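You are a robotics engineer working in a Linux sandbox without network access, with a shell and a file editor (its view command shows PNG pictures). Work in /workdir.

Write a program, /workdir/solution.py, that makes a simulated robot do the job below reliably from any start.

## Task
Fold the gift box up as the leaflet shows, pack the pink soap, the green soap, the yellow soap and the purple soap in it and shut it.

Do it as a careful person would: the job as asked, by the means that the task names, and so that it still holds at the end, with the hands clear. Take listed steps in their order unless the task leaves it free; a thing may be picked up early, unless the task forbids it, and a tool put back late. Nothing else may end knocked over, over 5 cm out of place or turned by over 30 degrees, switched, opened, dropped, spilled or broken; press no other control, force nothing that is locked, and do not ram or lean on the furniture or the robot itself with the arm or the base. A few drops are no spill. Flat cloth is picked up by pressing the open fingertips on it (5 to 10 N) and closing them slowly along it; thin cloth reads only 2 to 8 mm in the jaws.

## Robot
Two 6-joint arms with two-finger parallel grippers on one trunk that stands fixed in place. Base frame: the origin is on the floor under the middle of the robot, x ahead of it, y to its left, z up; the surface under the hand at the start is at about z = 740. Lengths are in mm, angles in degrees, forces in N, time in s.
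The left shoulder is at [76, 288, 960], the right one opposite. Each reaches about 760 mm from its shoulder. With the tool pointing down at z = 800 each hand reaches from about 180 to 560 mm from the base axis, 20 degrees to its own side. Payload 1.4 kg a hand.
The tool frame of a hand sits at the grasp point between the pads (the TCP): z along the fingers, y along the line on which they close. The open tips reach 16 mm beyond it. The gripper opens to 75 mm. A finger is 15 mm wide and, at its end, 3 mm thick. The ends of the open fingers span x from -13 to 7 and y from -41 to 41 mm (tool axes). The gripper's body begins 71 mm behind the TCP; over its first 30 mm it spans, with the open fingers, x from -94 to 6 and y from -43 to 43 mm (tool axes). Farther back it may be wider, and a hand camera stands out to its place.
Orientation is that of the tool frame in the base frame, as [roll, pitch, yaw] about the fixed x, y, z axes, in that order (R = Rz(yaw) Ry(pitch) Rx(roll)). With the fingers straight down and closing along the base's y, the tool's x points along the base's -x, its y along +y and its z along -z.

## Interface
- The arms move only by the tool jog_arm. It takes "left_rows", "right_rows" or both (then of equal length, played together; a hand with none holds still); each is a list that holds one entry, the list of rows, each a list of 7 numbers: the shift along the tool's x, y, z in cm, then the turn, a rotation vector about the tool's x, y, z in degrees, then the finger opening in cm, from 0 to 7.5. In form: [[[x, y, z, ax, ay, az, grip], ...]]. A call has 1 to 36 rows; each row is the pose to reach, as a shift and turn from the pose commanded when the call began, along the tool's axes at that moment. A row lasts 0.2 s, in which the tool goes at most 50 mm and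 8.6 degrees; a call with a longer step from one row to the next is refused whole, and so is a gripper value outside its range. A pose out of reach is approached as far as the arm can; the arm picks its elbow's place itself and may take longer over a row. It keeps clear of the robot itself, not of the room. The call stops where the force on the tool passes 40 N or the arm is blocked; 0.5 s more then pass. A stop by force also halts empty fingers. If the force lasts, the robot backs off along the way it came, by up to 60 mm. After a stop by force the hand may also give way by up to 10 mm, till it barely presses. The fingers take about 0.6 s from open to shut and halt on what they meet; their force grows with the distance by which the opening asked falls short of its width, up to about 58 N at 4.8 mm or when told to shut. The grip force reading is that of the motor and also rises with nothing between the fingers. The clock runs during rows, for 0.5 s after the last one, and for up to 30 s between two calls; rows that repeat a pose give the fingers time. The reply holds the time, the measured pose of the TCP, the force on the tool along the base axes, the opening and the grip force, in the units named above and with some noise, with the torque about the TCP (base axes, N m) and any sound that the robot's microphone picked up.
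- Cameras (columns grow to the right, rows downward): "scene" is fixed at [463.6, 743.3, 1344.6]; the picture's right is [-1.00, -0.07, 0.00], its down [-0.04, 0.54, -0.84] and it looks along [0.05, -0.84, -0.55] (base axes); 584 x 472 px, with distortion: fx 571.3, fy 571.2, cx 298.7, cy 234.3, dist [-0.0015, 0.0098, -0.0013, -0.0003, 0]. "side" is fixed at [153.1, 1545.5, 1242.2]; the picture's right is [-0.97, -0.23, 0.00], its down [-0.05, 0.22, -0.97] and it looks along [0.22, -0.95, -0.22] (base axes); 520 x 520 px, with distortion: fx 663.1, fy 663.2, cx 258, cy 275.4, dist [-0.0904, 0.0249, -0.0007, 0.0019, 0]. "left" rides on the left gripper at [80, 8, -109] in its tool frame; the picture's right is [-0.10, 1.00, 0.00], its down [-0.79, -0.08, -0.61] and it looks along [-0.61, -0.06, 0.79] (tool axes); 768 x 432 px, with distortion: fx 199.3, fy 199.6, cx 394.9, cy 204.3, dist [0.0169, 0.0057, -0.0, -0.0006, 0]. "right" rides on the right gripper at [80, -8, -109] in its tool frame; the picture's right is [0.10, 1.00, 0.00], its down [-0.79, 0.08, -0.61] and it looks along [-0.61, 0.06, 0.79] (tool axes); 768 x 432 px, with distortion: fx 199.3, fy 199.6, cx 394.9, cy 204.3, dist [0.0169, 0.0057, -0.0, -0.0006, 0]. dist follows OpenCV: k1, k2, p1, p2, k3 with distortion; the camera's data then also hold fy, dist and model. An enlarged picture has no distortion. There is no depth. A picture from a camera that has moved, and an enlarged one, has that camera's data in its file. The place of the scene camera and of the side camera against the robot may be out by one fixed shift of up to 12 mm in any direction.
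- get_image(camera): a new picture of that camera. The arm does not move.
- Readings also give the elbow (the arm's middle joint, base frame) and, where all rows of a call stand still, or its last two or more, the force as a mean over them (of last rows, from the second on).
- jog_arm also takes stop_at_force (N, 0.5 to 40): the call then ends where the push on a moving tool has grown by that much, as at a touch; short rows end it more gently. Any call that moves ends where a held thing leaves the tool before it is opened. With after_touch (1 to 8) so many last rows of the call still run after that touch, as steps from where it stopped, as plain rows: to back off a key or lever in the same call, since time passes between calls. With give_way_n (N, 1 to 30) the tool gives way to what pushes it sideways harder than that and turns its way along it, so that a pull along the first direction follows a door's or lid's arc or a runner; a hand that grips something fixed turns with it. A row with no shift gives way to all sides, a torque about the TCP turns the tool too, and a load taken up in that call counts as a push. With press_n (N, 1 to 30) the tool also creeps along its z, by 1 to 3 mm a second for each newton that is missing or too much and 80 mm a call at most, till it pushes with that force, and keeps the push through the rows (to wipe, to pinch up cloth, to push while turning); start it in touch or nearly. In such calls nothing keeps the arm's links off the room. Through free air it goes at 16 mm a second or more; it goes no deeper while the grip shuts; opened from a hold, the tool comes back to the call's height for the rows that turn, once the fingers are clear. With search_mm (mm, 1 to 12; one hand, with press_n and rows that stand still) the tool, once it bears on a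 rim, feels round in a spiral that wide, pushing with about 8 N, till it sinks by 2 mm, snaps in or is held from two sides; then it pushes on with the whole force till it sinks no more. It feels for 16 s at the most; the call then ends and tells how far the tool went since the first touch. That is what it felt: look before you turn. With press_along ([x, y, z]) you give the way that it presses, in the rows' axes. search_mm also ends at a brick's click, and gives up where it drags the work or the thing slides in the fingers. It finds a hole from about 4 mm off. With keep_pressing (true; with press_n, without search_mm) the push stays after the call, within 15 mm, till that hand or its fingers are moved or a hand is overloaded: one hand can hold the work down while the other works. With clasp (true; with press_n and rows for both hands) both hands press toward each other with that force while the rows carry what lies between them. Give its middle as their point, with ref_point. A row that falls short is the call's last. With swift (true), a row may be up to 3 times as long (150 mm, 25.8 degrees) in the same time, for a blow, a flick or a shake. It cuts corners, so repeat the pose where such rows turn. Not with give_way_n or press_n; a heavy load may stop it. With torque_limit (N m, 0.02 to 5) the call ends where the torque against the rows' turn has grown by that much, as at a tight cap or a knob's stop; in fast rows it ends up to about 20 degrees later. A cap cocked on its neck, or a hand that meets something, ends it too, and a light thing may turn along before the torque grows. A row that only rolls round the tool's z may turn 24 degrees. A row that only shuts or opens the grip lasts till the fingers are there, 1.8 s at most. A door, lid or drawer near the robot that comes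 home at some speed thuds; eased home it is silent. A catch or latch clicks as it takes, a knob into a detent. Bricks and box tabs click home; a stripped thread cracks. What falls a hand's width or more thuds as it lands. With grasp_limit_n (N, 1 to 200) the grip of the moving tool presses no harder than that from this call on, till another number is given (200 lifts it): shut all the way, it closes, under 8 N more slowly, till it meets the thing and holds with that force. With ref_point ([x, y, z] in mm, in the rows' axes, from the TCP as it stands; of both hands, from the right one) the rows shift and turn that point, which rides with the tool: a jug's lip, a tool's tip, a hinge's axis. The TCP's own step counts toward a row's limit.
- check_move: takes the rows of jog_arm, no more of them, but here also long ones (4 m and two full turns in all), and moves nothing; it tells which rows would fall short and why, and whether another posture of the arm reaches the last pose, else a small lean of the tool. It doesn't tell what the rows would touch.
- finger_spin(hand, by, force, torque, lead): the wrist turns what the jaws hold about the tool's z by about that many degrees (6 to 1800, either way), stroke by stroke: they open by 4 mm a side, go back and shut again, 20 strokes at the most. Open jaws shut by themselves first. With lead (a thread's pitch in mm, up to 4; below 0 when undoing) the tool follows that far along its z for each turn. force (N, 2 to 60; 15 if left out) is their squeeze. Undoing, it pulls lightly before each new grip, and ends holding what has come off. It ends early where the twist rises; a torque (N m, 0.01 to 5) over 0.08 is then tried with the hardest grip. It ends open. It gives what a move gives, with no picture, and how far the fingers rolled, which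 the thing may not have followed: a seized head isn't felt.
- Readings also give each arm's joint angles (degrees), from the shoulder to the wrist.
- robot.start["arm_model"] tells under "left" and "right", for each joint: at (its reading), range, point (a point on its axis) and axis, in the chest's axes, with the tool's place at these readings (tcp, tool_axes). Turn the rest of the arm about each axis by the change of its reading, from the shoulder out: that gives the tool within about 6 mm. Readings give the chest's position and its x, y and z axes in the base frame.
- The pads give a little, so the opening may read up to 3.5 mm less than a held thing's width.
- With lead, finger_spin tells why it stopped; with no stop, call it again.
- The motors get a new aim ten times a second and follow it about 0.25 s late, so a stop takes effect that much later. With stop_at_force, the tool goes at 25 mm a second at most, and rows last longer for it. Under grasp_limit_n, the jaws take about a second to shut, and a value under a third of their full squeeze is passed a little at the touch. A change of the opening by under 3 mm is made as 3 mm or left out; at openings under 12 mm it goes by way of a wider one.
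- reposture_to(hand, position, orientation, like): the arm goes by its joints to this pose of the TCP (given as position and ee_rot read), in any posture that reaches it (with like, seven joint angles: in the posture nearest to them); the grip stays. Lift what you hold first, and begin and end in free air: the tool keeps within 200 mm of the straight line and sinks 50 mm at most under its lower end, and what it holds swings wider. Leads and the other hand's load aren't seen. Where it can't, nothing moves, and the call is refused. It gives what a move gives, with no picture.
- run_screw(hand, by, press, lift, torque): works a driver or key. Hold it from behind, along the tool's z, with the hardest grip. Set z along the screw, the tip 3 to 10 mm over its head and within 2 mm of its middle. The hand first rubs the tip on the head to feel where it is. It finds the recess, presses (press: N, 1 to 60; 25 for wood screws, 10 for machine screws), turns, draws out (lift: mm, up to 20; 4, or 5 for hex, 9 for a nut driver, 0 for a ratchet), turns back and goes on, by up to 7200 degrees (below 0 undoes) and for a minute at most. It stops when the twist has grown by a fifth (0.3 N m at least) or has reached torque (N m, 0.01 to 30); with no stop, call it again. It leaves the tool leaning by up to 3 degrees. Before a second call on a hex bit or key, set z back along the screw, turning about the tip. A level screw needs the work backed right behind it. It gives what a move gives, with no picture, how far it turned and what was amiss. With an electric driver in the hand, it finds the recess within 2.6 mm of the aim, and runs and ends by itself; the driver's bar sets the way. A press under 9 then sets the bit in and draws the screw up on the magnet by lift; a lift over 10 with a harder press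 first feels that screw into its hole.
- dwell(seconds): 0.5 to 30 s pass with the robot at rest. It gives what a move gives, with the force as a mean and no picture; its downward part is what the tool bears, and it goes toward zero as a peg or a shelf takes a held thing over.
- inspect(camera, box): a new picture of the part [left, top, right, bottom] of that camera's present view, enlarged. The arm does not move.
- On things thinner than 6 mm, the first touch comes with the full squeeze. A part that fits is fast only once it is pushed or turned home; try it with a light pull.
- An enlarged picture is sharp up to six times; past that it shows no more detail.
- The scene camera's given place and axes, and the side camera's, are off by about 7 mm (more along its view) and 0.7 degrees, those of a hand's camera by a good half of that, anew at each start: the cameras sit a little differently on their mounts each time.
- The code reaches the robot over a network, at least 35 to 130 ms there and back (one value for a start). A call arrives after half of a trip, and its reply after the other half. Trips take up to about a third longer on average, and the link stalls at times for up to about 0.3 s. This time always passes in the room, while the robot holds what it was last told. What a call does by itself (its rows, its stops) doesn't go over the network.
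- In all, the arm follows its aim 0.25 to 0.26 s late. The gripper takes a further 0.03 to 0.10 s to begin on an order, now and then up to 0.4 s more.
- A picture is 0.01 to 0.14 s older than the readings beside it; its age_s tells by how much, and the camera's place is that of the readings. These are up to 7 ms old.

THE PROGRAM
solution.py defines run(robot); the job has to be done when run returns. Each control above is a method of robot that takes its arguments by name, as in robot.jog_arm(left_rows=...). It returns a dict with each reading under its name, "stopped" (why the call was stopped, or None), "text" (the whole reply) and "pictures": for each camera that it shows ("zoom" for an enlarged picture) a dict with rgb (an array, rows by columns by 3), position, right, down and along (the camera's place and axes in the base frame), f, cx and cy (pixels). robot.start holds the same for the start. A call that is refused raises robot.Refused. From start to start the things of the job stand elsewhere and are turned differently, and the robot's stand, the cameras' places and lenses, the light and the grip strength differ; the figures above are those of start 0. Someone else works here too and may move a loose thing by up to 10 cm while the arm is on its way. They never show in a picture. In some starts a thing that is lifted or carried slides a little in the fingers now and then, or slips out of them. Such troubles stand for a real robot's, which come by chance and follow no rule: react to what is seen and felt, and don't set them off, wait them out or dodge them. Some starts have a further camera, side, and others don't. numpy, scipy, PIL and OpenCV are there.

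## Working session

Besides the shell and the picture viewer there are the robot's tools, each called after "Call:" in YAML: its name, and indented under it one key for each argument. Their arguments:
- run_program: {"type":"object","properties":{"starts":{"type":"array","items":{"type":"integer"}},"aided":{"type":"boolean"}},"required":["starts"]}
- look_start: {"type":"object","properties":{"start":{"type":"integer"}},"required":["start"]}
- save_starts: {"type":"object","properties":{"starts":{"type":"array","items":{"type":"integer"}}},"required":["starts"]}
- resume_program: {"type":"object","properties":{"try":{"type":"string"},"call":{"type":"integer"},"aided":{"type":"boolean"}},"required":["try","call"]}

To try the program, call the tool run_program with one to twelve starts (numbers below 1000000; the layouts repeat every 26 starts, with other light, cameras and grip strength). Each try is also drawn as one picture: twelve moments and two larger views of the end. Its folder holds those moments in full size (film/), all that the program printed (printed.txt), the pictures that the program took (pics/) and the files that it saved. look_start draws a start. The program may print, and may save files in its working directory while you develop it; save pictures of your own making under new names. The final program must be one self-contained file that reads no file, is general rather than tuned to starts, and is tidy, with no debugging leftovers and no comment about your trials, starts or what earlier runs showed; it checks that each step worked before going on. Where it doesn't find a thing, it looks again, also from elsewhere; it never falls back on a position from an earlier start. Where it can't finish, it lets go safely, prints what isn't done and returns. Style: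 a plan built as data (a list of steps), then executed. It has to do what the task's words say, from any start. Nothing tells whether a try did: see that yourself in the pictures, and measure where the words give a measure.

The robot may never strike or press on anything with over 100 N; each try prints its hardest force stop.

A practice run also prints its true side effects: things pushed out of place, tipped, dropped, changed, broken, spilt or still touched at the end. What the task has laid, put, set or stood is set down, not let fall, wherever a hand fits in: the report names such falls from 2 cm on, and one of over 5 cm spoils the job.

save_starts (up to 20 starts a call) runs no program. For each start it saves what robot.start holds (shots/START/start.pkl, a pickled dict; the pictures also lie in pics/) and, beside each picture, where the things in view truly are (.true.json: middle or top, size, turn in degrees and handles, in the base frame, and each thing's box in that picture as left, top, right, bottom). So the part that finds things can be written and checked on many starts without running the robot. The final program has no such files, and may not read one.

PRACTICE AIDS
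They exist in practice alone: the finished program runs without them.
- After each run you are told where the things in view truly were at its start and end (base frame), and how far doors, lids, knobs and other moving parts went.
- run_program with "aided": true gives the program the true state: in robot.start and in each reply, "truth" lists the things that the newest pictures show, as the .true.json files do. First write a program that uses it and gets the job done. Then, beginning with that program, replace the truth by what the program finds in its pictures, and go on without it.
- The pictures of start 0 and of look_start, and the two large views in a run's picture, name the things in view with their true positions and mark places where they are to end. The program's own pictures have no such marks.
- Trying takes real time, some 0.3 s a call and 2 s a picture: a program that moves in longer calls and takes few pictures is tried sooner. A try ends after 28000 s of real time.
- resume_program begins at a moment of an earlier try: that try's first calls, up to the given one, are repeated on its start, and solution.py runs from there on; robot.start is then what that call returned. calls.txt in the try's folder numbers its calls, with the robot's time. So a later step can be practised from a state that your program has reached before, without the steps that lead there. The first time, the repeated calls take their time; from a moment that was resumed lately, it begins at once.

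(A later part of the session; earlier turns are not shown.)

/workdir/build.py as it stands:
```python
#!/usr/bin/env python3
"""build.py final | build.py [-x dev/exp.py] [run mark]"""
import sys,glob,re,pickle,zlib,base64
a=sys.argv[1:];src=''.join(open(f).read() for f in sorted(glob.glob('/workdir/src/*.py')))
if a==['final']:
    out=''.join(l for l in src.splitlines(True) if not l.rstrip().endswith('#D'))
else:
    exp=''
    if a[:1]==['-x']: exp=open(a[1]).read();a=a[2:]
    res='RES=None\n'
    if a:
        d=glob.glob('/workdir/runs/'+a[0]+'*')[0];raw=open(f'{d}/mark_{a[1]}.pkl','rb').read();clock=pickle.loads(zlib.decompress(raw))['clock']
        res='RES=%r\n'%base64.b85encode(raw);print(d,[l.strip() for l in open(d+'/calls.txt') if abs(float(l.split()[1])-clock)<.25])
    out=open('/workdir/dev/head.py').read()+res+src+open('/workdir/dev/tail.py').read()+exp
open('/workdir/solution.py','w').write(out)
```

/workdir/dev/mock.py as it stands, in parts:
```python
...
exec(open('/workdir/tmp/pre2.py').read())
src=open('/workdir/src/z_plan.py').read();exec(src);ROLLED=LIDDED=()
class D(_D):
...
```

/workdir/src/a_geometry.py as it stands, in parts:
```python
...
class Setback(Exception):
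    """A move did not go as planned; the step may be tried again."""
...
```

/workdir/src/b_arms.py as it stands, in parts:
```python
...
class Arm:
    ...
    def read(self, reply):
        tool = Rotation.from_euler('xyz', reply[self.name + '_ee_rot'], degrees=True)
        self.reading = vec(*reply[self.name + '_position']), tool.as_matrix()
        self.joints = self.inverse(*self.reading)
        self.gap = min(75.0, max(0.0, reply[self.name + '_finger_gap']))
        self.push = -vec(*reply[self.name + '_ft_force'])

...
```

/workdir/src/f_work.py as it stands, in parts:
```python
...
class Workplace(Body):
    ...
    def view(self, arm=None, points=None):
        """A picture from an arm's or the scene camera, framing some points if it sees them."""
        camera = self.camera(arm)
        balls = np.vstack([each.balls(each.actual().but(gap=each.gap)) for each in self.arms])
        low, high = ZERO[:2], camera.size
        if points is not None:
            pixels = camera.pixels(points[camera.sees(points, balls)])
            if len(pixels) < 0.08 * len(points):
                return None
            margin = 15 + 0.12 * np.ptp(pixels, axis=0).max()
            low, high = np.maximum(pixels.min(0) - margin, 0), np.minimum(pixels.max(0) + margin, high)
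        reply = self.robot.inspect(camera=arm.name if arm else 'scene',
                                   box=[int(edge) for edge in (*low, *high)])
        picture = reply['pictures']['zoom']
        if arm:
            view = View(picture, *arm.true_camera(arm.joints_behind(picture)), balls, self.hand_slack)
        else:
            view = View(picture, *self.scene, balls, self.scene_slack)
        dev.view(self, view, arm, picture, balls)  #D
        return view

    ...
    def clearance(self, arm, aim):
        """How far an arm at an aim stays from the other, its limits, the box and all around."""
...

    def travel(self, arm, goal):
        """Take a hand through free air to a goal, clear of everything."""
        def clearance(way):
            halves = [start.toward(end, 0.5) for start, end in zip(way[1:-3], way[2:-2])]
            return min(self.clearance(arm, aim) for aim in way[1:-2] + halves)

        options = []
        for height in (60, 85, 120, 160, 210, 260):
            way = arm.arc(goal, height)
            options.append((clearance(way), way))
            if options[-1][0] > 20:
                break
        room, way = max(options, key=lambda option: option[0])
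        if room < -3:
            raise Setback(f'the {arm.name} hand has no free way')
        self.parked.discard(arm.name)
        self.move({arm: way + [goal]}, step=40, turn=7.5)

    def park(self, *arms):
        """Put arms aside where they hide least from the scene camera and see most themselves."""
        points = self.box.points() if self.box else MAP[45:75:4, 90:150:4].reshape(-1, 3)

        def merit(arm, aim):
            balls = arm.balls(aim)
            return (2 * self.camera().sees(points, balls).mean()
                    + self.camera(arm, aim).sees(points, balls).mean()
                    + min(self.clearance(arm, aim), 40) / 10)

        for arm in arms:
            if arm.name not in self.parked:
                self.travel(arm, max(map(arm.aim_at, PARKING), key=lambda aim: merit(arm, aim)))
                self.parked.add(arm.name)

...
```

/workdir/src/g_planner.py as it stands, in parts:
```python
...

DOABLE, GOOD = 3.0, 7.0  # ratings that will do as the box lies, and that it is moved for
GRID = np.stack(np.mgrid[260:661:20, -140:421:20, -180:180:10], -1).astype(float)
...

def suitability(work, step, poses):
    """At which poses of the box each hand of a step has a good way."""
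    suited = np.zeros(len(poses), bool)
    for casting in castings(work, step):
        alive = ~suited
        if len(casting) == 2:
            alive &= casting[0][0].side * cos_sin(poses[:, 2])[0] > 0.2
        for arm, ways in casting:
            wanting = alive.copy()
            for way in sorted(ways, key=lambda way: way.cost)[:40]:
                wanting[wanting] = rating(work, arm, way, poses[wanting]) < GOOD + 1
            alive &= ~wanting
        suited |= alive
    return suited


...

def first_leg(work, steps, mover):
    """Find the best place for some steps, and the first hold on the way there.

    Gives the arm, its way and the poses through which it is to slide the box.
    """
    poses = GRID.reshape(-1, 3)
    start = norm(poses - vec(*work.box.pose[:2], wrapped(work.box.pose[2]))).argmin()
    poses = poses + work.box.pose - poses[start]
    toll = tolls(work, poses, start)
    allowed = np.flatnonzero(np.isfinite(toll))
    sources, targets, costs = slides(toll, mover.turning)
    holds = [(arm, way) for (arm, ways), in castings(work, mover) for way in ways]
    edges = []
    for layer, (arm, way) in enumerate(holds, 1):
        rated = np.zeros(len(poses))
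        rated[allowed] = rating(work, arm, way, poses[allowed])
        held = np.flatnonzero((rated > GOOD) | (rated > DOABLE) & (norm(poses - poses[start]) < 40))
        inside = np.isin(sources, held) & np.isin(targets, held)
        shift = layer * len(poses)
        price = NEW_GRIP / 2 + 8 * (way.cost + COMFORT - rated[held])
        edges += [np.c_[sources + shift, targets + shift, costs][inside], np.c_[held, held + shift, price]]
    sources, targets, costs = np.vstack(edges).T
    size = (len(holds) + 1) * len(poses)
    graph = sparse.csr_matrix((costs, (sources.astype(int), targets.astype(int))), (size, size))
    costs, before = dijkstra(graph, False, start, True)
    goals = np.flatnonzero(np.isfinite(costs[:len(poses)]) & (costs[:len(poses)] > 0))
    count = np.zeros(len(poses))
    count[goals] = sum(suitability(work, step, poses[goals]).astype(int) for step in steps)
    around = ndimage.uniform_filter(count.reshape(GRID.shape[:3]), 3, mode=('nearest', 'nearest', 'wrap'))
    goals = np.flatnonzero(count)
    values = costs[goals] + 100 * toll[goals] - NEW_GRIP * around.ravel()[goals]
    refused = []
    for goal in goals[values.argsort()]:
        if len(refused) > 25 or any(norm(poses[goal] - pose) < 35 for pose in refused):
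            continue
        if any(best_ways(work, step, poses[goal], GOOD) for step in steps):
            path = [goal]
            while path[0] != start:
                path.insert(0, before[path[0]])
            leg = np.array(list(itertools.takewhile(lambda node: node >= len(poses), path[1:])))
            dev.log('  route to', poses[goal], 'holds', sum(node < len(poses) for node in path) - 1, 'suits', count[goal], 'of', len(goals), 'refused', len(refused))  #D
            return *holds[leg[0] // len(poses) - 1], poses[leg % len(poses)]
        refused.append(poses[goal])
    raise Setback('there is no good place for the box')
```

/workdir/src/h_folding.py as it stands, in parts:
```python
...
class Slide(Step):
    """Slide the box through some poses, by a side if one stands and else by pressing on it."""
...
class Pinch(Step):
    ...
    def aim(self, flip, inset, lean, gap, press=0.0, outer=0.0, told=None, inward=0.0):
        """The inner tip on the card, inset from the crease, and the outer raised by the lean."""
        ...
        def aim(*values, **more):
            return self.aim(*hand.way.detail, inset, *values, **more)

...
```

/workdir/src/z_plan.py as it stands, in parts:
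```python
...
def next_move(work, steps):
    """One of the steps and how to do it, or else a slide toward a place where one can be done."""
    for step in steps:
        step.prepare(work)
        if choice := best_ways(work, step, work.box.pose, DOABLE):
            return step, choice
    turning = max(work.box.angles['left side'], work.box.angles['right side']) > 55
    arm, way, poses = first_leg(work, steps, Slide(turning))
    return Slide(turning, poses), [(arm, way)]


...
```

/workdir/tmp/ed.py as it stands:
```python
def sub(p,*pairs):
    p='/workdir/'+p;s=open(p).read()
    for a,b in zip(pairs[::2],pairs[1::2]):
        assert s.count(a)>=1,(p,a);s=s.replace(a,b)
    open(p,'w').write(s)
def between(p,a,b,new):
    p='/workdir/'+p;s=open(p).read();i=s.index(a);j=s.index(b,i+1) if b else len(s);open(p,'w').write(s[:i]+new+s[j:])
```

View /workdir/tmp/a.png

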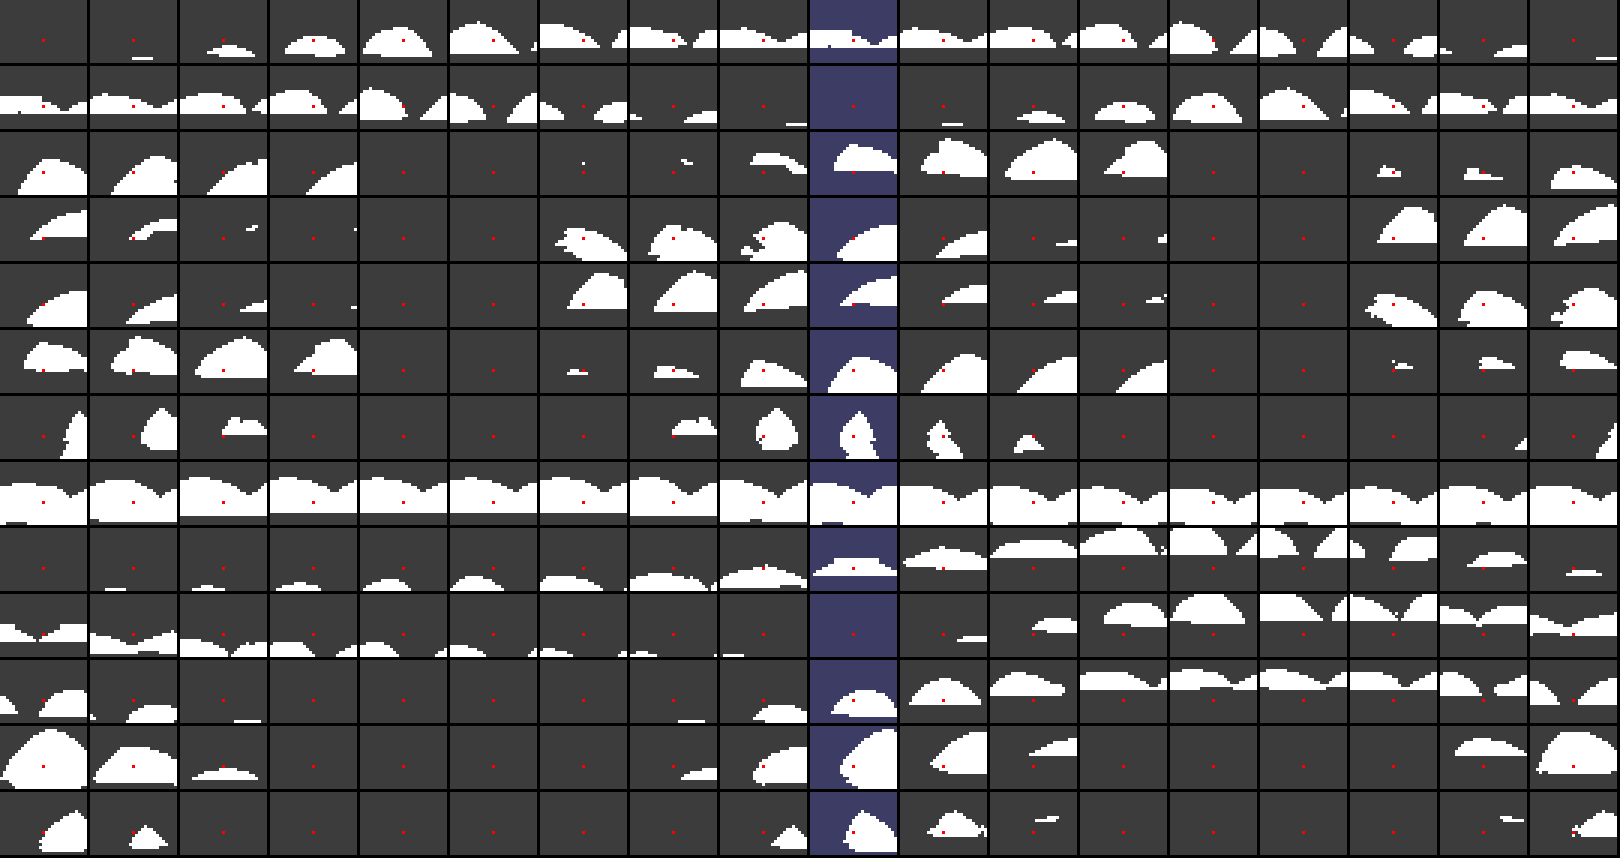

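```bash
cd /workdir && python3 - <<'EOF'
exec(open('/workdir/tmp/ed.py').read())
sub('src/g_planner.py','def suitability(work, step, poses):\n    """At which poses of the box each hand of a step has a good way."""','def suitability(work, step, poses, least):\n    """At which poses of the box each hand of a step has a way that is rated so well."""',
'< GOOD + 1','< least','def first_leg(work, steps, mover):','def first_leg(work, steps, mover, least):','''    Gives the arm, its way and the poses through which it is to slide the box.''','''    Gives the arm, its way and the poses through which it is to slide the box, or None.''',
'(rated > GOOD) | (rated','(rated > least) | (rated','suitability(work, step, poses[goals])','suitability(work, step, poses[goals], least)','poses[goal], GOOD)','poses[goal], least)',"    raise Setback('there is no good place for the box')\n","    return None\n",
"DOABLE, GOOD = 3.0, 7.0  # ratings that will do as the box lies, and that it is moved for","DOABLE, FAIR, GOOD = 3.0, 4.5, 8.0  # the rating that will do, and those the box is moved for")
sub('src/z_plan.py','''    arm, way, poses = first_leg(work, steps, Slide(turning))
    return Slide(turning, poses), [(arm, way)]
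''','''    for least in (GOOD, FAIR):
        if leg := first_leg(work, steps, Slide(turning), least):
            arm, way, poses = leg
            return Slide(turning, poses), [(arm, way)]
    raise Setback('there is no good place for the box')
''')
sub('src/f_work.py','''    def travel(self, arm, goal):
        """Take a hand through free air to a goal, clear of everything."""''','''    def travel(self, arm, goal):
        """Take a hand through free air to a goal, as clear of everything as its ends allow."""''',"if room < -3:","if room < min(0, self.clearance(arm, arm.aim), self.clearance(arm, goal)) - 6:",
'''        for arm in arms:
            if arm.name not in self.parked:''','''        for arm in sorted(arms, key=lambda arm: -arm.aim.point[2]):
            if arm.name not in self.parked:''')
EOF
export OMP_NUM_THREADS=1 OPENBLAS_NUM_THREADS=1; (timeout 570 python3 dev/mock.py 0 14 18 20 24 > tmp/m0.txt 2>&1 &  timeout 570 python3 dev/mock.py 11 13 15 23 25 > tmp/m1.txt 2>&1; wait); sort -n tmp/m0.txt tmp/m1.txt | cut -c1-330; ./build.py
```

```text
0 (457, 23, 77) >461,71,77 Pil >441,131,47 Pil Earl >421,91,-12 Earl Earl Earl Rorl Lol Pil >501,91,57 Pil Pil >501,71,27 Barl Shrl | 22s cpu 609s robot
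11 (577, 180, 41) >477,182,41 Pil >457,182,81 Pil >477,182,-8 Earl Earl Earl >457,182,-48 Earl >457,122,-48 Rorl Lol >497,122,-8 >617,142,71 Pil Pil >537,142,31 Pil >497,122,11 Barl Shrl | 29s cpu 653s robot
13 (454, 32, 5) >421,123,5 Pil >461,203,85 Pil >421,103,165 Ealr Ealr Ealr Ealr >441,83,-144 Rolr Lol >521,63,135 Pir Pir >421,63,165 Pir Balr Shlr | 31s cpu 604s robot
14 (505, 203, 132) >471,238,132 Pil >471,258,72 Pil >451,138,2 Earl Earl Earl >431,158,-47 Earl Rorl Lol >371,158,-17 Pil >491,158,62 Pil >531,158,52 Pil >471,118,22 Barl Shrl | 29s cpu 638s robot
15 (499, 68, -8) >423,131,-8 Pil >423,211,-108 Pil Ealr >483,71,-18 Earl Earl Earl >463,91,-28 Rorl Lol >523,91,61 Pil Pil Pil >503,51,31 Barl Shrl | 29s cpu 592s robot
18 (452, 226, 32) Pil >463,179,81 Pil Earl >363,199,-8 Earl Earl >383,199,-8 Earl >403,219,1 Rorl Lol Pil >503,159,61 Pil Pil >483,119,21 Barl Shrl | 24s cpu 609s robot
20 (494, 29, -27) >416,126,-26 Pil >416,246,-96 Pil Earl >416,86,173 Ealr Ealr Ealr >456,66,-146 Rolr Lol >516,66,133 Pir Pir >536,166,113 Pil >536,166,143 Balr >396,46,163 Shlr | 34s cpu 649s robot
23 (475, 98, 102) >449,111,102 Pil >449,191,62 Pil Earl >409,91,-17 Earl Earl Earl Rorl Lol Pil >489,91,52 Pil Pil >489,91,22 Barl Shrl | 23s cpu 586s robot
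24 (502, 113, -23) >429,199,-22 Pil >409,279,-92 Pil Earl >449,139,-12 Earl Earl Earl Rorl Lol Pil >489,119,57 Pil Pil >489,99,27 Barl Shrl | 22s cpu 599s robot
25 (475, 129, -21) >419,162,-21 Pil >419,242,-101 Pil Earl Ealr >479,82,-21 Earl Earl >459,102,-31 Rorl Lol >519,82,58 Pil Pil Pil >499,82,28 Barl Shrl | 26s cpu 598s robot
```

Call:
run_program:
  starts: [22,1,9,11,0,16]
  aided: true

```text
start 22: the program ran to its end; ended at 822 s after 543 calls; force stops 0; side effects: none; picture: runs/061_start22/film.png
truly, at the start (base frame, mm): gift box middle [401.0, 130.0, 741.0], turned -90.0 degrees; soap middle [421.0, -88.0, 754.0], turned 79.0 degrees; gift box inside top [403.0, 130.0, 743.0], turned -90.0 degrees; soap middle [488.0, -101.0, 754.0], turned 119.0 degrees; soap middle [554.0, -113.0, 754.0], turned 159.0 degrees; soap middle [621.0, -126.0, 754.0], turned -161.0 degrees; gift box front wall middle [316.0, 130.0, 741.0], turned to -0.0 degrees (shut 90.0, open 0.0); gift box left front ear middle [314.0, 241.0, 741.0], turned to -0.0 degrees (shut 90.0, open 0.0); gift box left side middle [402.0, 241.0, 741.0], turned to -0.0 degrees (shut 90.0, open 0.0); gift box wall top middle [288.0, 130.0, 741.0], turned to -0.0 degrees (shut 90.0, open 0.0); gift box inner wall middle [261.0, 130.0, 741.0], turned to -0.0 degrees (shut 90.0, open 0.0); gift box back wall middle [487.0, 130.0, 741.0], turned to -0.0 degrees (shut 90.0, open 0.0); gift box left back ear middle [487.0, 240.0, 741.0], turned to 0.0 degrees (shut 90.0, open 0.0); gift box right front ear middle [314.0, 20.0, 741.0], turned to -0.0 degrees (shut 90.0, open 0.0); gift box right side middle [401.0, 19.0, 741.0], turned to -0.0 degrees (shut 90.0,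 open 0.0); soap tray middle [521.0, -107.0, 745.0], turned -101.0 degrees
truly, at the end (base frame, mm): gift box middle [385.0, 218.0, 742.0], turned 10.0 degrees; soap middle [421.0, -88.0, 754.0], turned 79.0 degrees; gift box inside top [385.0, 220.0, 743.0], turned 10.0 degrees; soap middle [488.0, -101.0, 754.0], turned 119.0 degrees; soap middle [554.0, -113.0, 754.0], turned 159.0 degrees; soap middle [621.0, -126.0, 754.0], turned -161.0 degrees; gift box lid flap middle [341.0, 456.0, 742.0], turned to 0.4 degrees (shut 90.0, open 0.0); gift box lid middle [355.0, 382.0, 742.0], turned to 0.0 degrees (shut 90.0, open 0.0); washcloth middle [426.0, 567.0, 761.0], its own corners [[472.0, 511.0, 743.0], [384.0, 571.0, 743.0], [355.0, 681.0, 749.0], [551.0, 571.0, 745.0]], 40% lying open; gift box right lid wing middle [452.0, 402.0, 742.0], turned to 0.5 degrees (shut 90.0, open 0.0); gift box left lid wing middle [257.0, 366.0, 742.0], turned to 0.1 degrees (shut 90.0, open 0.0); gift box back wall middle [370.0, 302.0, 742.0], turned to -0.0 degrees (shut 90.0, open 0.0); gift box right back ear middle [433.0, 289.0, 766.0], turned to 83.0 degrees (shut 90.0, open 0.0); gift box left back ear middle [314.0, 269.0, 766.0], turned to 80.1 degrees (shut 90.0, open 0.0); wing nut middle [511.0, -450.0, 758.0], turned 180.0 degrees; wing nut middle [511.0, -500.0, 758.0], turned 180.0 degrees
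truly, parts that move: gift box front wall turns from 90 (shut) to 0 (open) degrees: -0 at the start, -0.1 to 90.7 on the way, 89.4 at the end; gift box left front ear turns from 90 (shut) to 0 (open) degrees: -0 at the start, -4.1 to 143.5 on the way, 89.6 at the end; gift box left side turns from 90 (shut) to 0 (open) degrees: -0 at the start, -0 to 136.5 on the way, 89.3 at the end; gift box wall top turns from 90 (shut) to 0 (open) degrees: -0 at the start, -0.3 to 93 on the way, 91.2 at the end; gift box inner wall turns from 90 (shut) to 0 (open) degrees: -0 at the start, -0 to 108.4 on the way, 88 at the end; gift box back wall turns from 90 (shut) to 0 (open) degrees: -0 at the start, -1.7 to 1.7 on the way, -0 at the end; gift box left back ear turns from 90 (shut) to 0 (open) degrees: 0 at the start, -4 to 142 on the way, 80.1 at the end; gift box right front ear turns from 90 (shut) to 0 (open) degrees: -0 at the start, -9 to 146.2 on the way, 89.6 at the end
Stopped: it did not work to fold the left wing up. Not done: fold the left wing up, fold the right wing up, fold the flap up, raise the back wall, shut the lid

start 1: the program ran to its end; ended at 1045 s after 759 calls; force stops 0; side effects: none; picture: runs/061_start1/film.png
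truly, at the start (base frame, mm): gift box middle [432.0, 251.0, 741.0], turned 0.0 degrees; soap middle [350.0, -82.0, 754.0], turned 108.0 degrees; gift box inside top [432.0, 253.0, 743.0], turned 0.0 degrees; soap middle [414.0, -60.0, 754.0], turned 148.0 degrees; soap middle [479.0, -39.0, 754.0], turned -172.0 degrees; soap middle [543.0, -18.0, 754.0], turned -132.0 degrees; gift box left front ear middle [321.0, 164.0, 741.0], turned to -0.0 degrees (shut 90.0, open 0.0); gift box left side middle [321.0, 251.0, 741.0], turned to -0.0 degrees (shut 90.0, open 0.0); gift box front wall middle [431.0, 165.0, 741.0], turned to -0.0 degrees (shut 90.0, open 0.0); gift box wall top middle [431.0, 138.0, 741.0], turned to -0.0 degrees (shut 90.0, open 0.0); gift box inner wall middle [431.0, 111.0, 741.0], turned to -0.0 degrees (shut 90.0, open 0.0); gift box left back ear middle [322.0, 337.0, 741.0], turned to 0.0 degrees (shut 90.0, open 0.0); wing nut middle [511.0, -400.0, 758.0], turned -180.0 degrees; gift box back wall middle [432.0, 337.0, 741.0], turned to -0.0 degrees (shut 90.0, open 0.0); wing nut middle [511.0, -350.0, 758.0], turned -180.0 degrees; wing nut middle [511.0, -300.0, 758.0], turned -180.0 degrees
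truly, at the end (base frame, mm): gift box middle [381.0, 245.0, 742.0], turned 8.0 degrees; soap middle [350.0, -82.0, 754.0], turned 108.0 degrees; gift box inside top [381.0, 247.0, 743.0], turned 8.0 degrees; soap middle [414.0, -60.0, 754.0], turned 148.0 degrees; soap middle [479.0, -39.0, 754.0], turned -172.0 degrees; soap middle [543.0, -18.0, 754.0], turned -132.0 degrees; gift box lid flap middle [348.0, 485.0, 742.0], turned to 0.4 degrees (shut 90.0, open 0.0); gift box lid middle [359.0, 410.0, 742.0], turned to -0.0 degrees (shut 90.0, open 0.0); gift box right lid wing middle [457.0, 426.0, 742.0], turned to 0.2 degrees (shut 90.0, open 0.0); gift box right back ear middle [436.0, 316.0, 770.0], turned to 80.2 degrees (shut 90.0, open 0.0); gift box left lid wing middle [259.0, 399.0, 742.0], turned to 0.2 degrees (shut 90.0, open 0.0); gift box left back ear middle [309.0, 296.0, 770.0], turned to 85.9 degrees (shut 90.0, open 0.0); gift box back wall middle [369.0, 330.0, 742.0], turned to -0.0 degrees (shut 90.0, open 0.0); wing nut middle [511.0, -400.0, 758.0], turned -180.0 degrees; wing nut middle [511.0, -350.0, 758.0], turned -180.0 degrees; wing nut middle [511.0, -300.0, 758.0], turned -180.0 degrees
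truly, parts that move: gift box left front ear turns from 90 (shut) to 0 (open) degrees: -0 at the start, -1 to 138.9 on the way, 81.8 at the end; gift box left side turns from 90 (shut) to 0 (open) degrees: -0 at the start, -0 to 134.7 on the way, 79.7 at the end; gift box front wall turns from 90 (shut) to 0 (open) degrees: -0 at the start, -0.7 to 90.6 on the way, 50.8 at the end; gift box wall top turns from 90 (shut) to 0 (open) degrees: -0 at the start, -0.2 to 93.8 on the way, 48.6 at the end; gift box inner wall turns from 90 (shut) to 0 (open) degrees: -0 at the start, -0 to 109.4 on the way, 59.1 at the end; gift box left back ear turns from 90 (shut) to 0 (open) degrees: 0 at the start, -0.9 to 145.8 on the way, 85.9 at the end; gift box back wall turns from 90 (shut) to 0 (open) degrees: -0 at the start, -1.1 to 1 on the way, -0 at the end; gift box left lid wing turns from 90 (shut) to 0 (open) degrees: 0 at the start, 0 to 0.2 on the way, 0.2 at the end
Stopped: it did not work to click the tabs into their slots. Not done: click the tabs into their slots, fold the left wing up, fold the right wing up, fold the flap up, raise the back wall, shut the lid

start 9: the program ran to its end; ended at 1978 s after 1178 calls; force stops 1, the hardest at 40 N; side effects: none; picture: runs/061_start9/film.png
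truly, at the start (base frame, mm): gift box middle [417.0, 64.0, 741.0], turned 5.0 degrees; soap middle [589.0, -236.0, 754.0], turned -100.0 degrees; gift box inside top [417.0, 66.0, 743.0], turned 5.0 degrees; soap middle [522.0, -224.0, 754.0], turned -60.0 degrees; soap middle [456.0, -212.0, 754.0], turned -20.0 degrees; soap middle [389.0, -200.0, 754.0], turned 20.0 degrees; gift box left side middle [307.0, 54.0, 741.0], turned to -0.0 degrees (shut 90.0, open 0.0); gift box left front ear middle [315.0, -33.0, 741.0], turned to -0.0 degrees (shut 90.0, open 0.0); gift box left back ear middle [300.0, 139.0, 741.0], turned to 0.0 degrees (shut 90.0, open 0.0); soap tray middle [489.0, -218.0, 745.0], turned 80.0 degrees; gift box front wall middle [425.0, -21.0, 741.0], turned to -0.0 degrees (shut 90.0, open 0.0); gift box wall top middle [427.0, -48.0, 741.0], turned to -0.0 degrees (shut 90.0, open 0.0); gift box back wall middle [410.0, 150.0, 741.0], turned to -0.0 degrees (shut 90.0, open 0.0); gift box inner wall middle [430.0, -75.0, 741.0], turned to -0.0 degrees (shut 90.0, open 0.0); gift box left lid wing middle [303.0, 224.0, 741.0], turned to 0.0 degrees (shut 90.0, open 0.0); wing nut middle [511.0, -400.0, 758.0], turned 180.0 degrees
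truly, at the end (base frame, mm): gift box middle [451.0, 101.0, 742.0], turned 9.0 degrees; soap middle [589.0, -236.0, 754.0], turned -100.0 degrees; gift box inside top [451.0, 103.0, 743.0], turned 9.0 degrees; soap middle [522.0, -224.0, 754.0], turned -60.0 degrees; soap middle [456.0, -212.0, 754.0], turned -20.0 degrees; soap middle [389.0, -200.0, 754.0], turned 20.0 degrees; washcloth middle [426.0, 517.0, 761.0], its own corners [[472.0, 461.0, 743.0], [384.0, 521.0, 743.0], [355.0, 631.0, 749.0], [551.0, 521.0, 745.0]], 40% lying open; gift box lid flap middle [413.0, 341.0, 742.0], turned to 0.0 degrees (shut 90.0, open 0.0); wing nut middle [511.0, -450.0, 758.0], turned 180.0 degrees; wing nut middle [511.0, -400.0, 758.0], turned 180.0 degrees; wing nut middle [511.0, -500.0, 758.0], turned 180.0 degrees; wing nut middle [511.0, -550.0, 758.0], turned 180.0 degrees; gift box left lid wing middle [326.0, 253.0, 742.0], turned to 0.4 degrees (shut 90.0, open 0.0); gift box lid middle [425.0, 266.0, 742.0], turned to 0.0 degrees (shut 90.0, open 0.0); gift box right lid wing middle [523.0, 284.0, 742.0], turned to 0.2 degrees (shut 90.0, open 0.0); gift box left back ear middle [376.0, 154.0, 771.0], turned to 78.5 degrees (shut 90.0, open 0.0)
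truly, parts that move: gift box left side turns from 90 (shut) to 0 (open) degrees: -0 at the start, -0 to 136.3 on the way, 77.9 at the end; gift box left front ear turns from 90 (shut) to 0 (open) degrees: -0 at the start, -3.8 to 144.6 on the way, 86.2 at the end; gift box left back ear turns from 90 (shut) to 0 (open) degrees: 0 at the start, -3.8 to 143.2 on the way, 78.5 at the end; gift box front wall turns from 90 (shut) to 0 (open) degrees: -0 at the start, -0.7 to 90.8 on the way, 12.6 at the end; gift box wall top turns from 90 (shut) to 0 (open) degrees: -0 at the start, -0.3 to 83.8 on the way, 35.6 at the end; gift box back wall turns from 90 (shut) to 0 (open) degrees: -0 at the start, -1.5 to 1.6 on the way, -0 at the end; gift box inner wall turns from 90 (shut) to 0 (open) degrees: -0 at the start, -0 to 108.5 on the way, 48.4 at the end; gift box left lid wing turns from 90 (shut) to 0 (open) degrees: 0 at the start, 0 to 0.4 on the way, 0.4 at the end
Stopped: it did not work to roll the front wall over the ears. Not done: roll the front wall over the ears, click the tabs into their slots, fold the left wing up, fold the right wing up, fold the flap up, raise the back wall, shut the lid

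start 11: the program ran to its end; ended at 177 s after 103 calls; force stops 0; side effects: none; picture: runs/061_start11/film.png
truly, at the start (base frame, mm): gift box middle [577.0, 180.0, 741.0], turned 41.0 degrees; soap middle [505.0, -68.0, 754.0], turned 5.0 degrees; gift box inside top [576.0, 181.0, 743.0], turned 41.0 degrees; soap middle [511.0, -136.0, 754.0], turned 45.0 degrees; soap middle [517.0, -204.0, 754.0], turned 85.0 degrees; soap middle [523.0, -272.0, 754.0], turned 125.0 degrees; gift box left lid wing middle [390.0, 241.0, 741.0], turned to 0.0 degrees (shut 90.0, open 0.0); gift box left back ear middle [437.0, 171.0, 741.0], turned to 0.0 degrees (shut 90.0, open 0.0); gift box left side middle [493.0, 107.0, 741.0], turned to -0.0 degrees (shut 90.0, open 0.0); gift box lid middle [467.0, 305.0, 741.0], turned to -0.0 degrees (shut 90.0, open 0.0); gift box back wall middle [520.0, 244.0, 741.0], turned to -0.0 degrees (shut 90.0, open 0.0); gift box lid flap middle [417.0, 362.0, 741.0], turned to 0.0 degrees (shut 90.0, open 0.0); gift box left front ear middle [551.0, 41.0, 741.0], turned to -0.0 degrees (shut 90.0, open 0.0); gift box front wall middle [633.0, 115.0, 741.0], turned to -0.0 degrees (shut 90.0, open 0.0); gift box right lid wing middle [540.0, 372.0, 741.0], turned to 0.0 degrees (shut 90.0, open 0.0); gift box wall top middle [651.0, 94.0, 741.0], turned to -0.0 degrees (shut 90.0, open 0.0)
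truly, at the end (base frame, mm): gift box middle [491.0, 211.0, 742.0], turned 40.0 degrees; soap middle [505.0, -68.0, 754.0], turned 5.0 degrees; gift box inside top [490.0, 212.0, 743.0], turned 40.0 degrees; soap middle [511.0, -136.0, 754.0], turned 45.0 degrees; soap middle [517.0, -204.0, 754.0], turned 85.0 degrees; soap middle [523.0, -272.0, 754.0], turned 125.0 degrees; gift box lid flap middle [335.0, 397.0, 741.0], turned to 0.0 degrees (shut 90.0, open 0.0); gift box lid middle [384.0, 338.0, 742.0], turned to -0.0 degrees (shut 90.0, open 0.0); gift box right lid wing middle [459.0, 404.0, 742.0], turned to 0.0 degrees (shut 90.0, open 0.0); gift box left lid wing middle [306.0, 276.0, 742.0], turned to 0.0 degrees (shut 90.0, open 0.0); gift box back wall middle [436.0, 277.0, 742.0], turned to 0.0 degrees (shut 90.0, open 0.0); gift box right back ear middle [521.0, 347.0, 742.0], turned to 0.0 degrees (shut 90.0, open 0.0); gift box left back ear middle [351.0, 205.0, 742.0], turned to 0.0 degrees (shut 90.0, open 0.0); washcloth middle [576.0, 567.0, 761.0], its own corners [[622.0, 511.0, 743.0], [534.0, 571.0, 743.0], [505.0, 681.0, 749.0], [701.0, 571.0, 745.0]], 40% lying open; gift box right side middle [576.0, 282.0, 742.0], turned to 0.0 degrees (shut 90.0, open 0.0); gift box left side middle [406.0, 140.0, 742.0], turned to 0.0 degrees (shut 90.0, open 0.0)
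truly, parts that move: gift box left lid wing turns from 90 (shut) to 0 (open) degrees: 0 at the start, 0 to 0 on the way, 0 at the end; gift box left back ear turns from 90 (shut) to 0 (open) degrees: 0 at the start, 0 to 0 on the way, 0 at the end; gift box left side turns from 90 (shut) to 0 (open) degrees: -0 at the start, -0 to -0 on the way, 0 at the end; gift box lid turns from 90 (shut) to 0 (open) degrees: -0 at the start, -0 to -0 on the way, -0 at the end; gift box back wall turns from 90 (shut) to 0 (open) degrees: -0 at the start, -0 to -0 on the way, 0 at the end; gift box lid flap turns from 90 (shut) to 0 (open) degrees: 0 at the start, 0 to 0 on the way, 0 at the end; gift box left front ear turns from 90 (shut) to 0 (open) degrees: -0 at the start, -0 to -0 on the way, 0 at the end; gift box front wall turns from 90 (shut) to 0 (open) degrees: -0 at the start, -0 to -0 on the way, 0 at the end
Stopped: it did not work to fold the left side up. Not done: fold the left side up, fold the right side up, fold the left front ear in, fold the right front ear in, fold the left back ear in, fold the right back ear in, roll the front wall over the ears, click the tabs into their slots, fold the left wing up, fold the right wing up, fold the flap up, raise the back wall, shut the lid

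start 0: the program ran to its end; ended at 1466 s after 856 calls; force stops 0; side effects: none; picture: runs/061_start0/film.png
truly, at the start (base frame, mm): gift box middle [457.0, 23.0, 741.0], turned 77.0 degrees; soap middle [645.0, -198.0, 754.0], turned -99.0 degrees; gift box inside top [456.0, 24.0, 743.0], turned 77.0 degrees; soap middle [578.0, -188.0, 754.0], turned -59.0 degrees; soap middle [510.0, -178.0, 754.0], turned -19.0 degrees; soap middle [443.0, -168.0, 754.0], turned 21.0 degrees; gift box lid middle [296.0, 62.0, 741.0], turned to -0.0 degrees (shut 90.0, open 0.0); gift box back wall middle [374.0, 43.0, 741.0], turned to -0.0 degrees (shut 90.0, open 0.0); gift box right lid wing middle [316.0, 159.0, 741.0], turned to 0.0 degrees (shut 90.0, open 0.0); gift box lid flap middle [222.0, 79.0, 741.0], turned to -0.0 degrees (shut 90.0, open 0.0); gift box right back ear middle [400.0, 150.0, 741.0], turned to 0.0 degrees (shut 90.0, open 0.0); gift box left lid wing middle [270.0, -34.0, 741.0], turned to 0.0 degrees (shut 90.0, open 0.0); gift box left back ear middle [349.0, -64.0, 741.0], turned to 0.0 degrees (shut 90.0, open 0.0); gift box right side middle [483.0, 131.0, 741.0], turned to -0.0 degrees (shut 90.0, open 0.0); gift box left side middle [432.0, -84.0, 741.0], turned to 0.0 degrees (shut 90.0, open 0.0); soap tray middle [544.0, -183.0, 745.0], turned 81.0 degrees
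truly, at the end (base frame, mm): gift box middle [431.0, 63.0, 742.0], turned -23.0 degrees; soap middle [645.0, -198.0, 754.0], turned -99.0 degrees; gift box inside top [431.0, 65.0, 743.0], turned -23.0 degrees; soap middle [578.0, -188.0, 754.0], turned -59.0 degrees; soap middle [510.0, -178.0, 754.0], turned -19.0 degrees; soap middle [443.0, -168.0, 754.0], turned 21.0 degrees; washcloth middle [476.0, 517.0, 761.0], its own corners [[522.0, 461.0, 743.0], [434.0, 521.0, 743.0], [405.0, 631.0, 749.0], [601.0, 521.0, 745.0]], 40% lying open; wing nut middle [561.0, -450.0, 758.0], turned 180.0 degrees; wing nut middle [561.0, -400.0, 758.0], turned 180.0 degrees; wing nut middle [561.0, -500.0, 758.0], turned 180.0 degrees; gift box left lid wing middle [404.0, 258.0, 742.0], turned to 1.0 degrees (shut 90.0, open 0.0); wing nut middle [561.0, -550.0, 758.0], turned 180.0 degrees; gift box left back ear middle [394.0, 146.0, 770.0], turned to 81.9 degrees (shut 90.0, open 0.0); gift box lid flap middle [524.0, 287.0, 742.0], turned to 0.0 degrees (shut 90.0, open 0.0); gift box lid middle [495.0, 217.0, 741.0], turned to 0.0 degrees (shut 90.0, open 0.0); gift box left side middle [346.0, 99.0, 765.0], turned to 78.7 degrees (shut 90.0, open 0.0)
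truly, parts that move: gift box lid turns from 90 (shut) to 0 (open) degrees: -0 at the start, -0.1 to 1 on the way, 0 at the end; gift box back wall turns from 90 (shut) to 0 (open) degrees: -0 at the start, -0.7 to 4.2 on the way, -0 at the end; gift box right lid wing turns from 90 (shut) to 0 (open) degrees: 0 at the start, 0 to 0.1 on the way, 0.1 at the end; gift box lid flap turns from 90 (shut) to 0 (open) degrees: -0 at the start, -0 to -0 on the way, 0 at the end; gift box right back ear turns from 90 (shut) to 0 (open) degrees: 0 at the start, -7.8 to 139.3 on the way, 76.5 at the end; gift box left lid wing turns from 90 (shut) to 0 (open) degrees: 0 at the start, 0 to 1 on the way, 1 at the end; gift box left back ear turns from 90 (shut) to 0 (open) degrees: 0 at the start, -8.1 to 144.7 on the way, 81.9 at the end; gift box right side turns from 90 (shut) to 0 (open) degrees: -0 at the start, -0 to 138.3 on the way, 76.3 at the end
Stopped: it did not work to roll the front wall over the ears. Not done: roll the front wall over the ears, click the tabs into their slots, fold the left wing up, fold the right wing up, fold the flap up, raise the back wall, shut the lid

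start 16: the program ran to its end; ended at 1446 s after 921 calls; force stops 1, the hardest at 40 N; side effects: none; picture: runs/061_start16/film.png
truly, at the start (base frame, mm): gift box middle [532.0, 185.0, 741.0], turned -67.0 degrees; soap middle [509.0, -57.0, 754.0], turned -42.0 degrees; gift box inside top [534.0, 186.0, 743.0], turned -67.0 degrees; soap middle [464.0, -108.0, 754.0], turned -2.0 degrees; soap middle [418.0, -158.0, 754.0], turned 38.0 degrees; soap middle [373.0, -209.0, 754.0], turned 78.0 degrees; soap tray middle [441.0, -133.0, 745.0], turned 138.0 degrees; gift box inner wall middle [403.0, 130.0, 741.0], turned to -0.0 degrees (shut 90.0, open 0.0); gift box wall top middle [428.0, 141.0, 741.0], turned to -0.0 degrees (shut 90.0, open 0.0); gift box front wall middle [453.0, 151.0, 741.0], turned to -0.0 degrees (shut 90.0, open 0.0); gift box left front ear middle [409.0, 253.0, 741.0], turned to -0.0 degrees (shut 90.0, open 0.0); gift box right front ear middle [495.0, 49.0, 741.0], turned to -0.0 degrees (shut 90.0, open 0.0); gift box left side middle [489.0, 287.0, 741.0], turned to -0.0 degrees (shut 90.0, open 0.0); wing nut middle [611.0, -300.0, 758.0], turned 180.0 degrees; gift box right side middle [575.0, 83.0, 741.0], turned to -0.0 degrees (shut 90.0, open 0.0); wing nut middle [611.0, -350.0, 758.0], turned 180.0 degrees
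truly, at the end (base frame, mm): gift box middle [441.0, 92.0, 742.0], turned -25.0 degrees; soap middle [517.0, -64.0, 754.0], turned -45.0 degrees; gift box inside top [442.0, 93.0, 743.0], turned -25.0 degrees; soap middle [470.0, -113.0, 754.0], turned -5.0 degrees; soap middle [424.0, -162.0, 754.0], turned 34.0 degrees; soap middle [375.0, -210.0, 754.0], turned 73.0 degrees; gift box left lid wing middle [422.0, 287.0, 742.0], turned to 1.1 degrees (shut 90.0, open 0.0); gift box lid flap middle [543.0, 311.0, 742.0], turned to 0.0 degrees (shut 90.0, open 0.0); gift box left back ear middle [408.0, 176.0, 770.0], turned to 80.2 degrees (shut 90.0, open 0.0); gift box lid middle [511.0, 242.0, 742.0], turned to -0.1 degrees (shut 90.0, open 0.0); wing nut middle [611.0, -450.0, 758.0], turned 180.0 degrees; washcloth middle [526.0, 617.0, 761.0], its own corners [[572.0, 561.0, 743.0], [484.0, 621.0, 743.0], [455.0, 731.0, 749.0], [651.0, 621.0, 745.0]], 40% lying open; wing nut middle [611.0, -400.0, 758.0], turned 180.0 degrees; wing nut middle [611.0, -350.0, 758.0], turned 180.0 degrees; gift box left side middle [358.0, 130.0, 765.0], turned to 78.2 degrees (shut 90.0, open 0.0); gift box back wall middle [477.0, 169.0, 742.0], turned to 0.0 degrees (shut 90.0, open 0.0)
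truly, parts that move: gift box inner wall turns from 90 (shut) to 0 (open) degrees: -0 at the start, -0 to 108.5 on the way, 47.2 at the end; gift box wall top turns from 90 (shut) to 0 (open) degrees: -0 at the start, -0.3 to 78 on the way, 32.1 at the end; gift box front wall turns from 90 (shut) to 0 (open) degrees: -0 at the start, -0.5 to 90.7 on the way, 12.8 at the end; gift box left front ear turns from 90 (shut) to 0 (open) degrees: -0 at the start, -5.6 to 143.8 on the way, 81.1 at the end; gift box right front ear turns from 90 (shut) to 0 (open) degrees: -0 at the start, -10.2 to 144.6 on the way, 80.2 at the end; gift box left side turns from 90 (shut) to 0 (open) degrees: -0 at the start, -0 to 137.2 on the way, 78.2 at the end; gift box right side turns from 90 (shut) to 0 (open) degrees: -0 at the start, -0 to 139.4 on the way, 77.2 at the end; gift box left back ear turns from 90 (shut) to 0 (open) degrees: 0 at the start, -5.6 to 142.1 on the way, 80.2 at the end
Stopped: it did not work to roll the front wall over the ears. Not done: roll the front wall over the ears, click the tabs into their slots, fold the left wing up, fold the right wing up, fold the flap up, raise the back wall, shut the lid
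```

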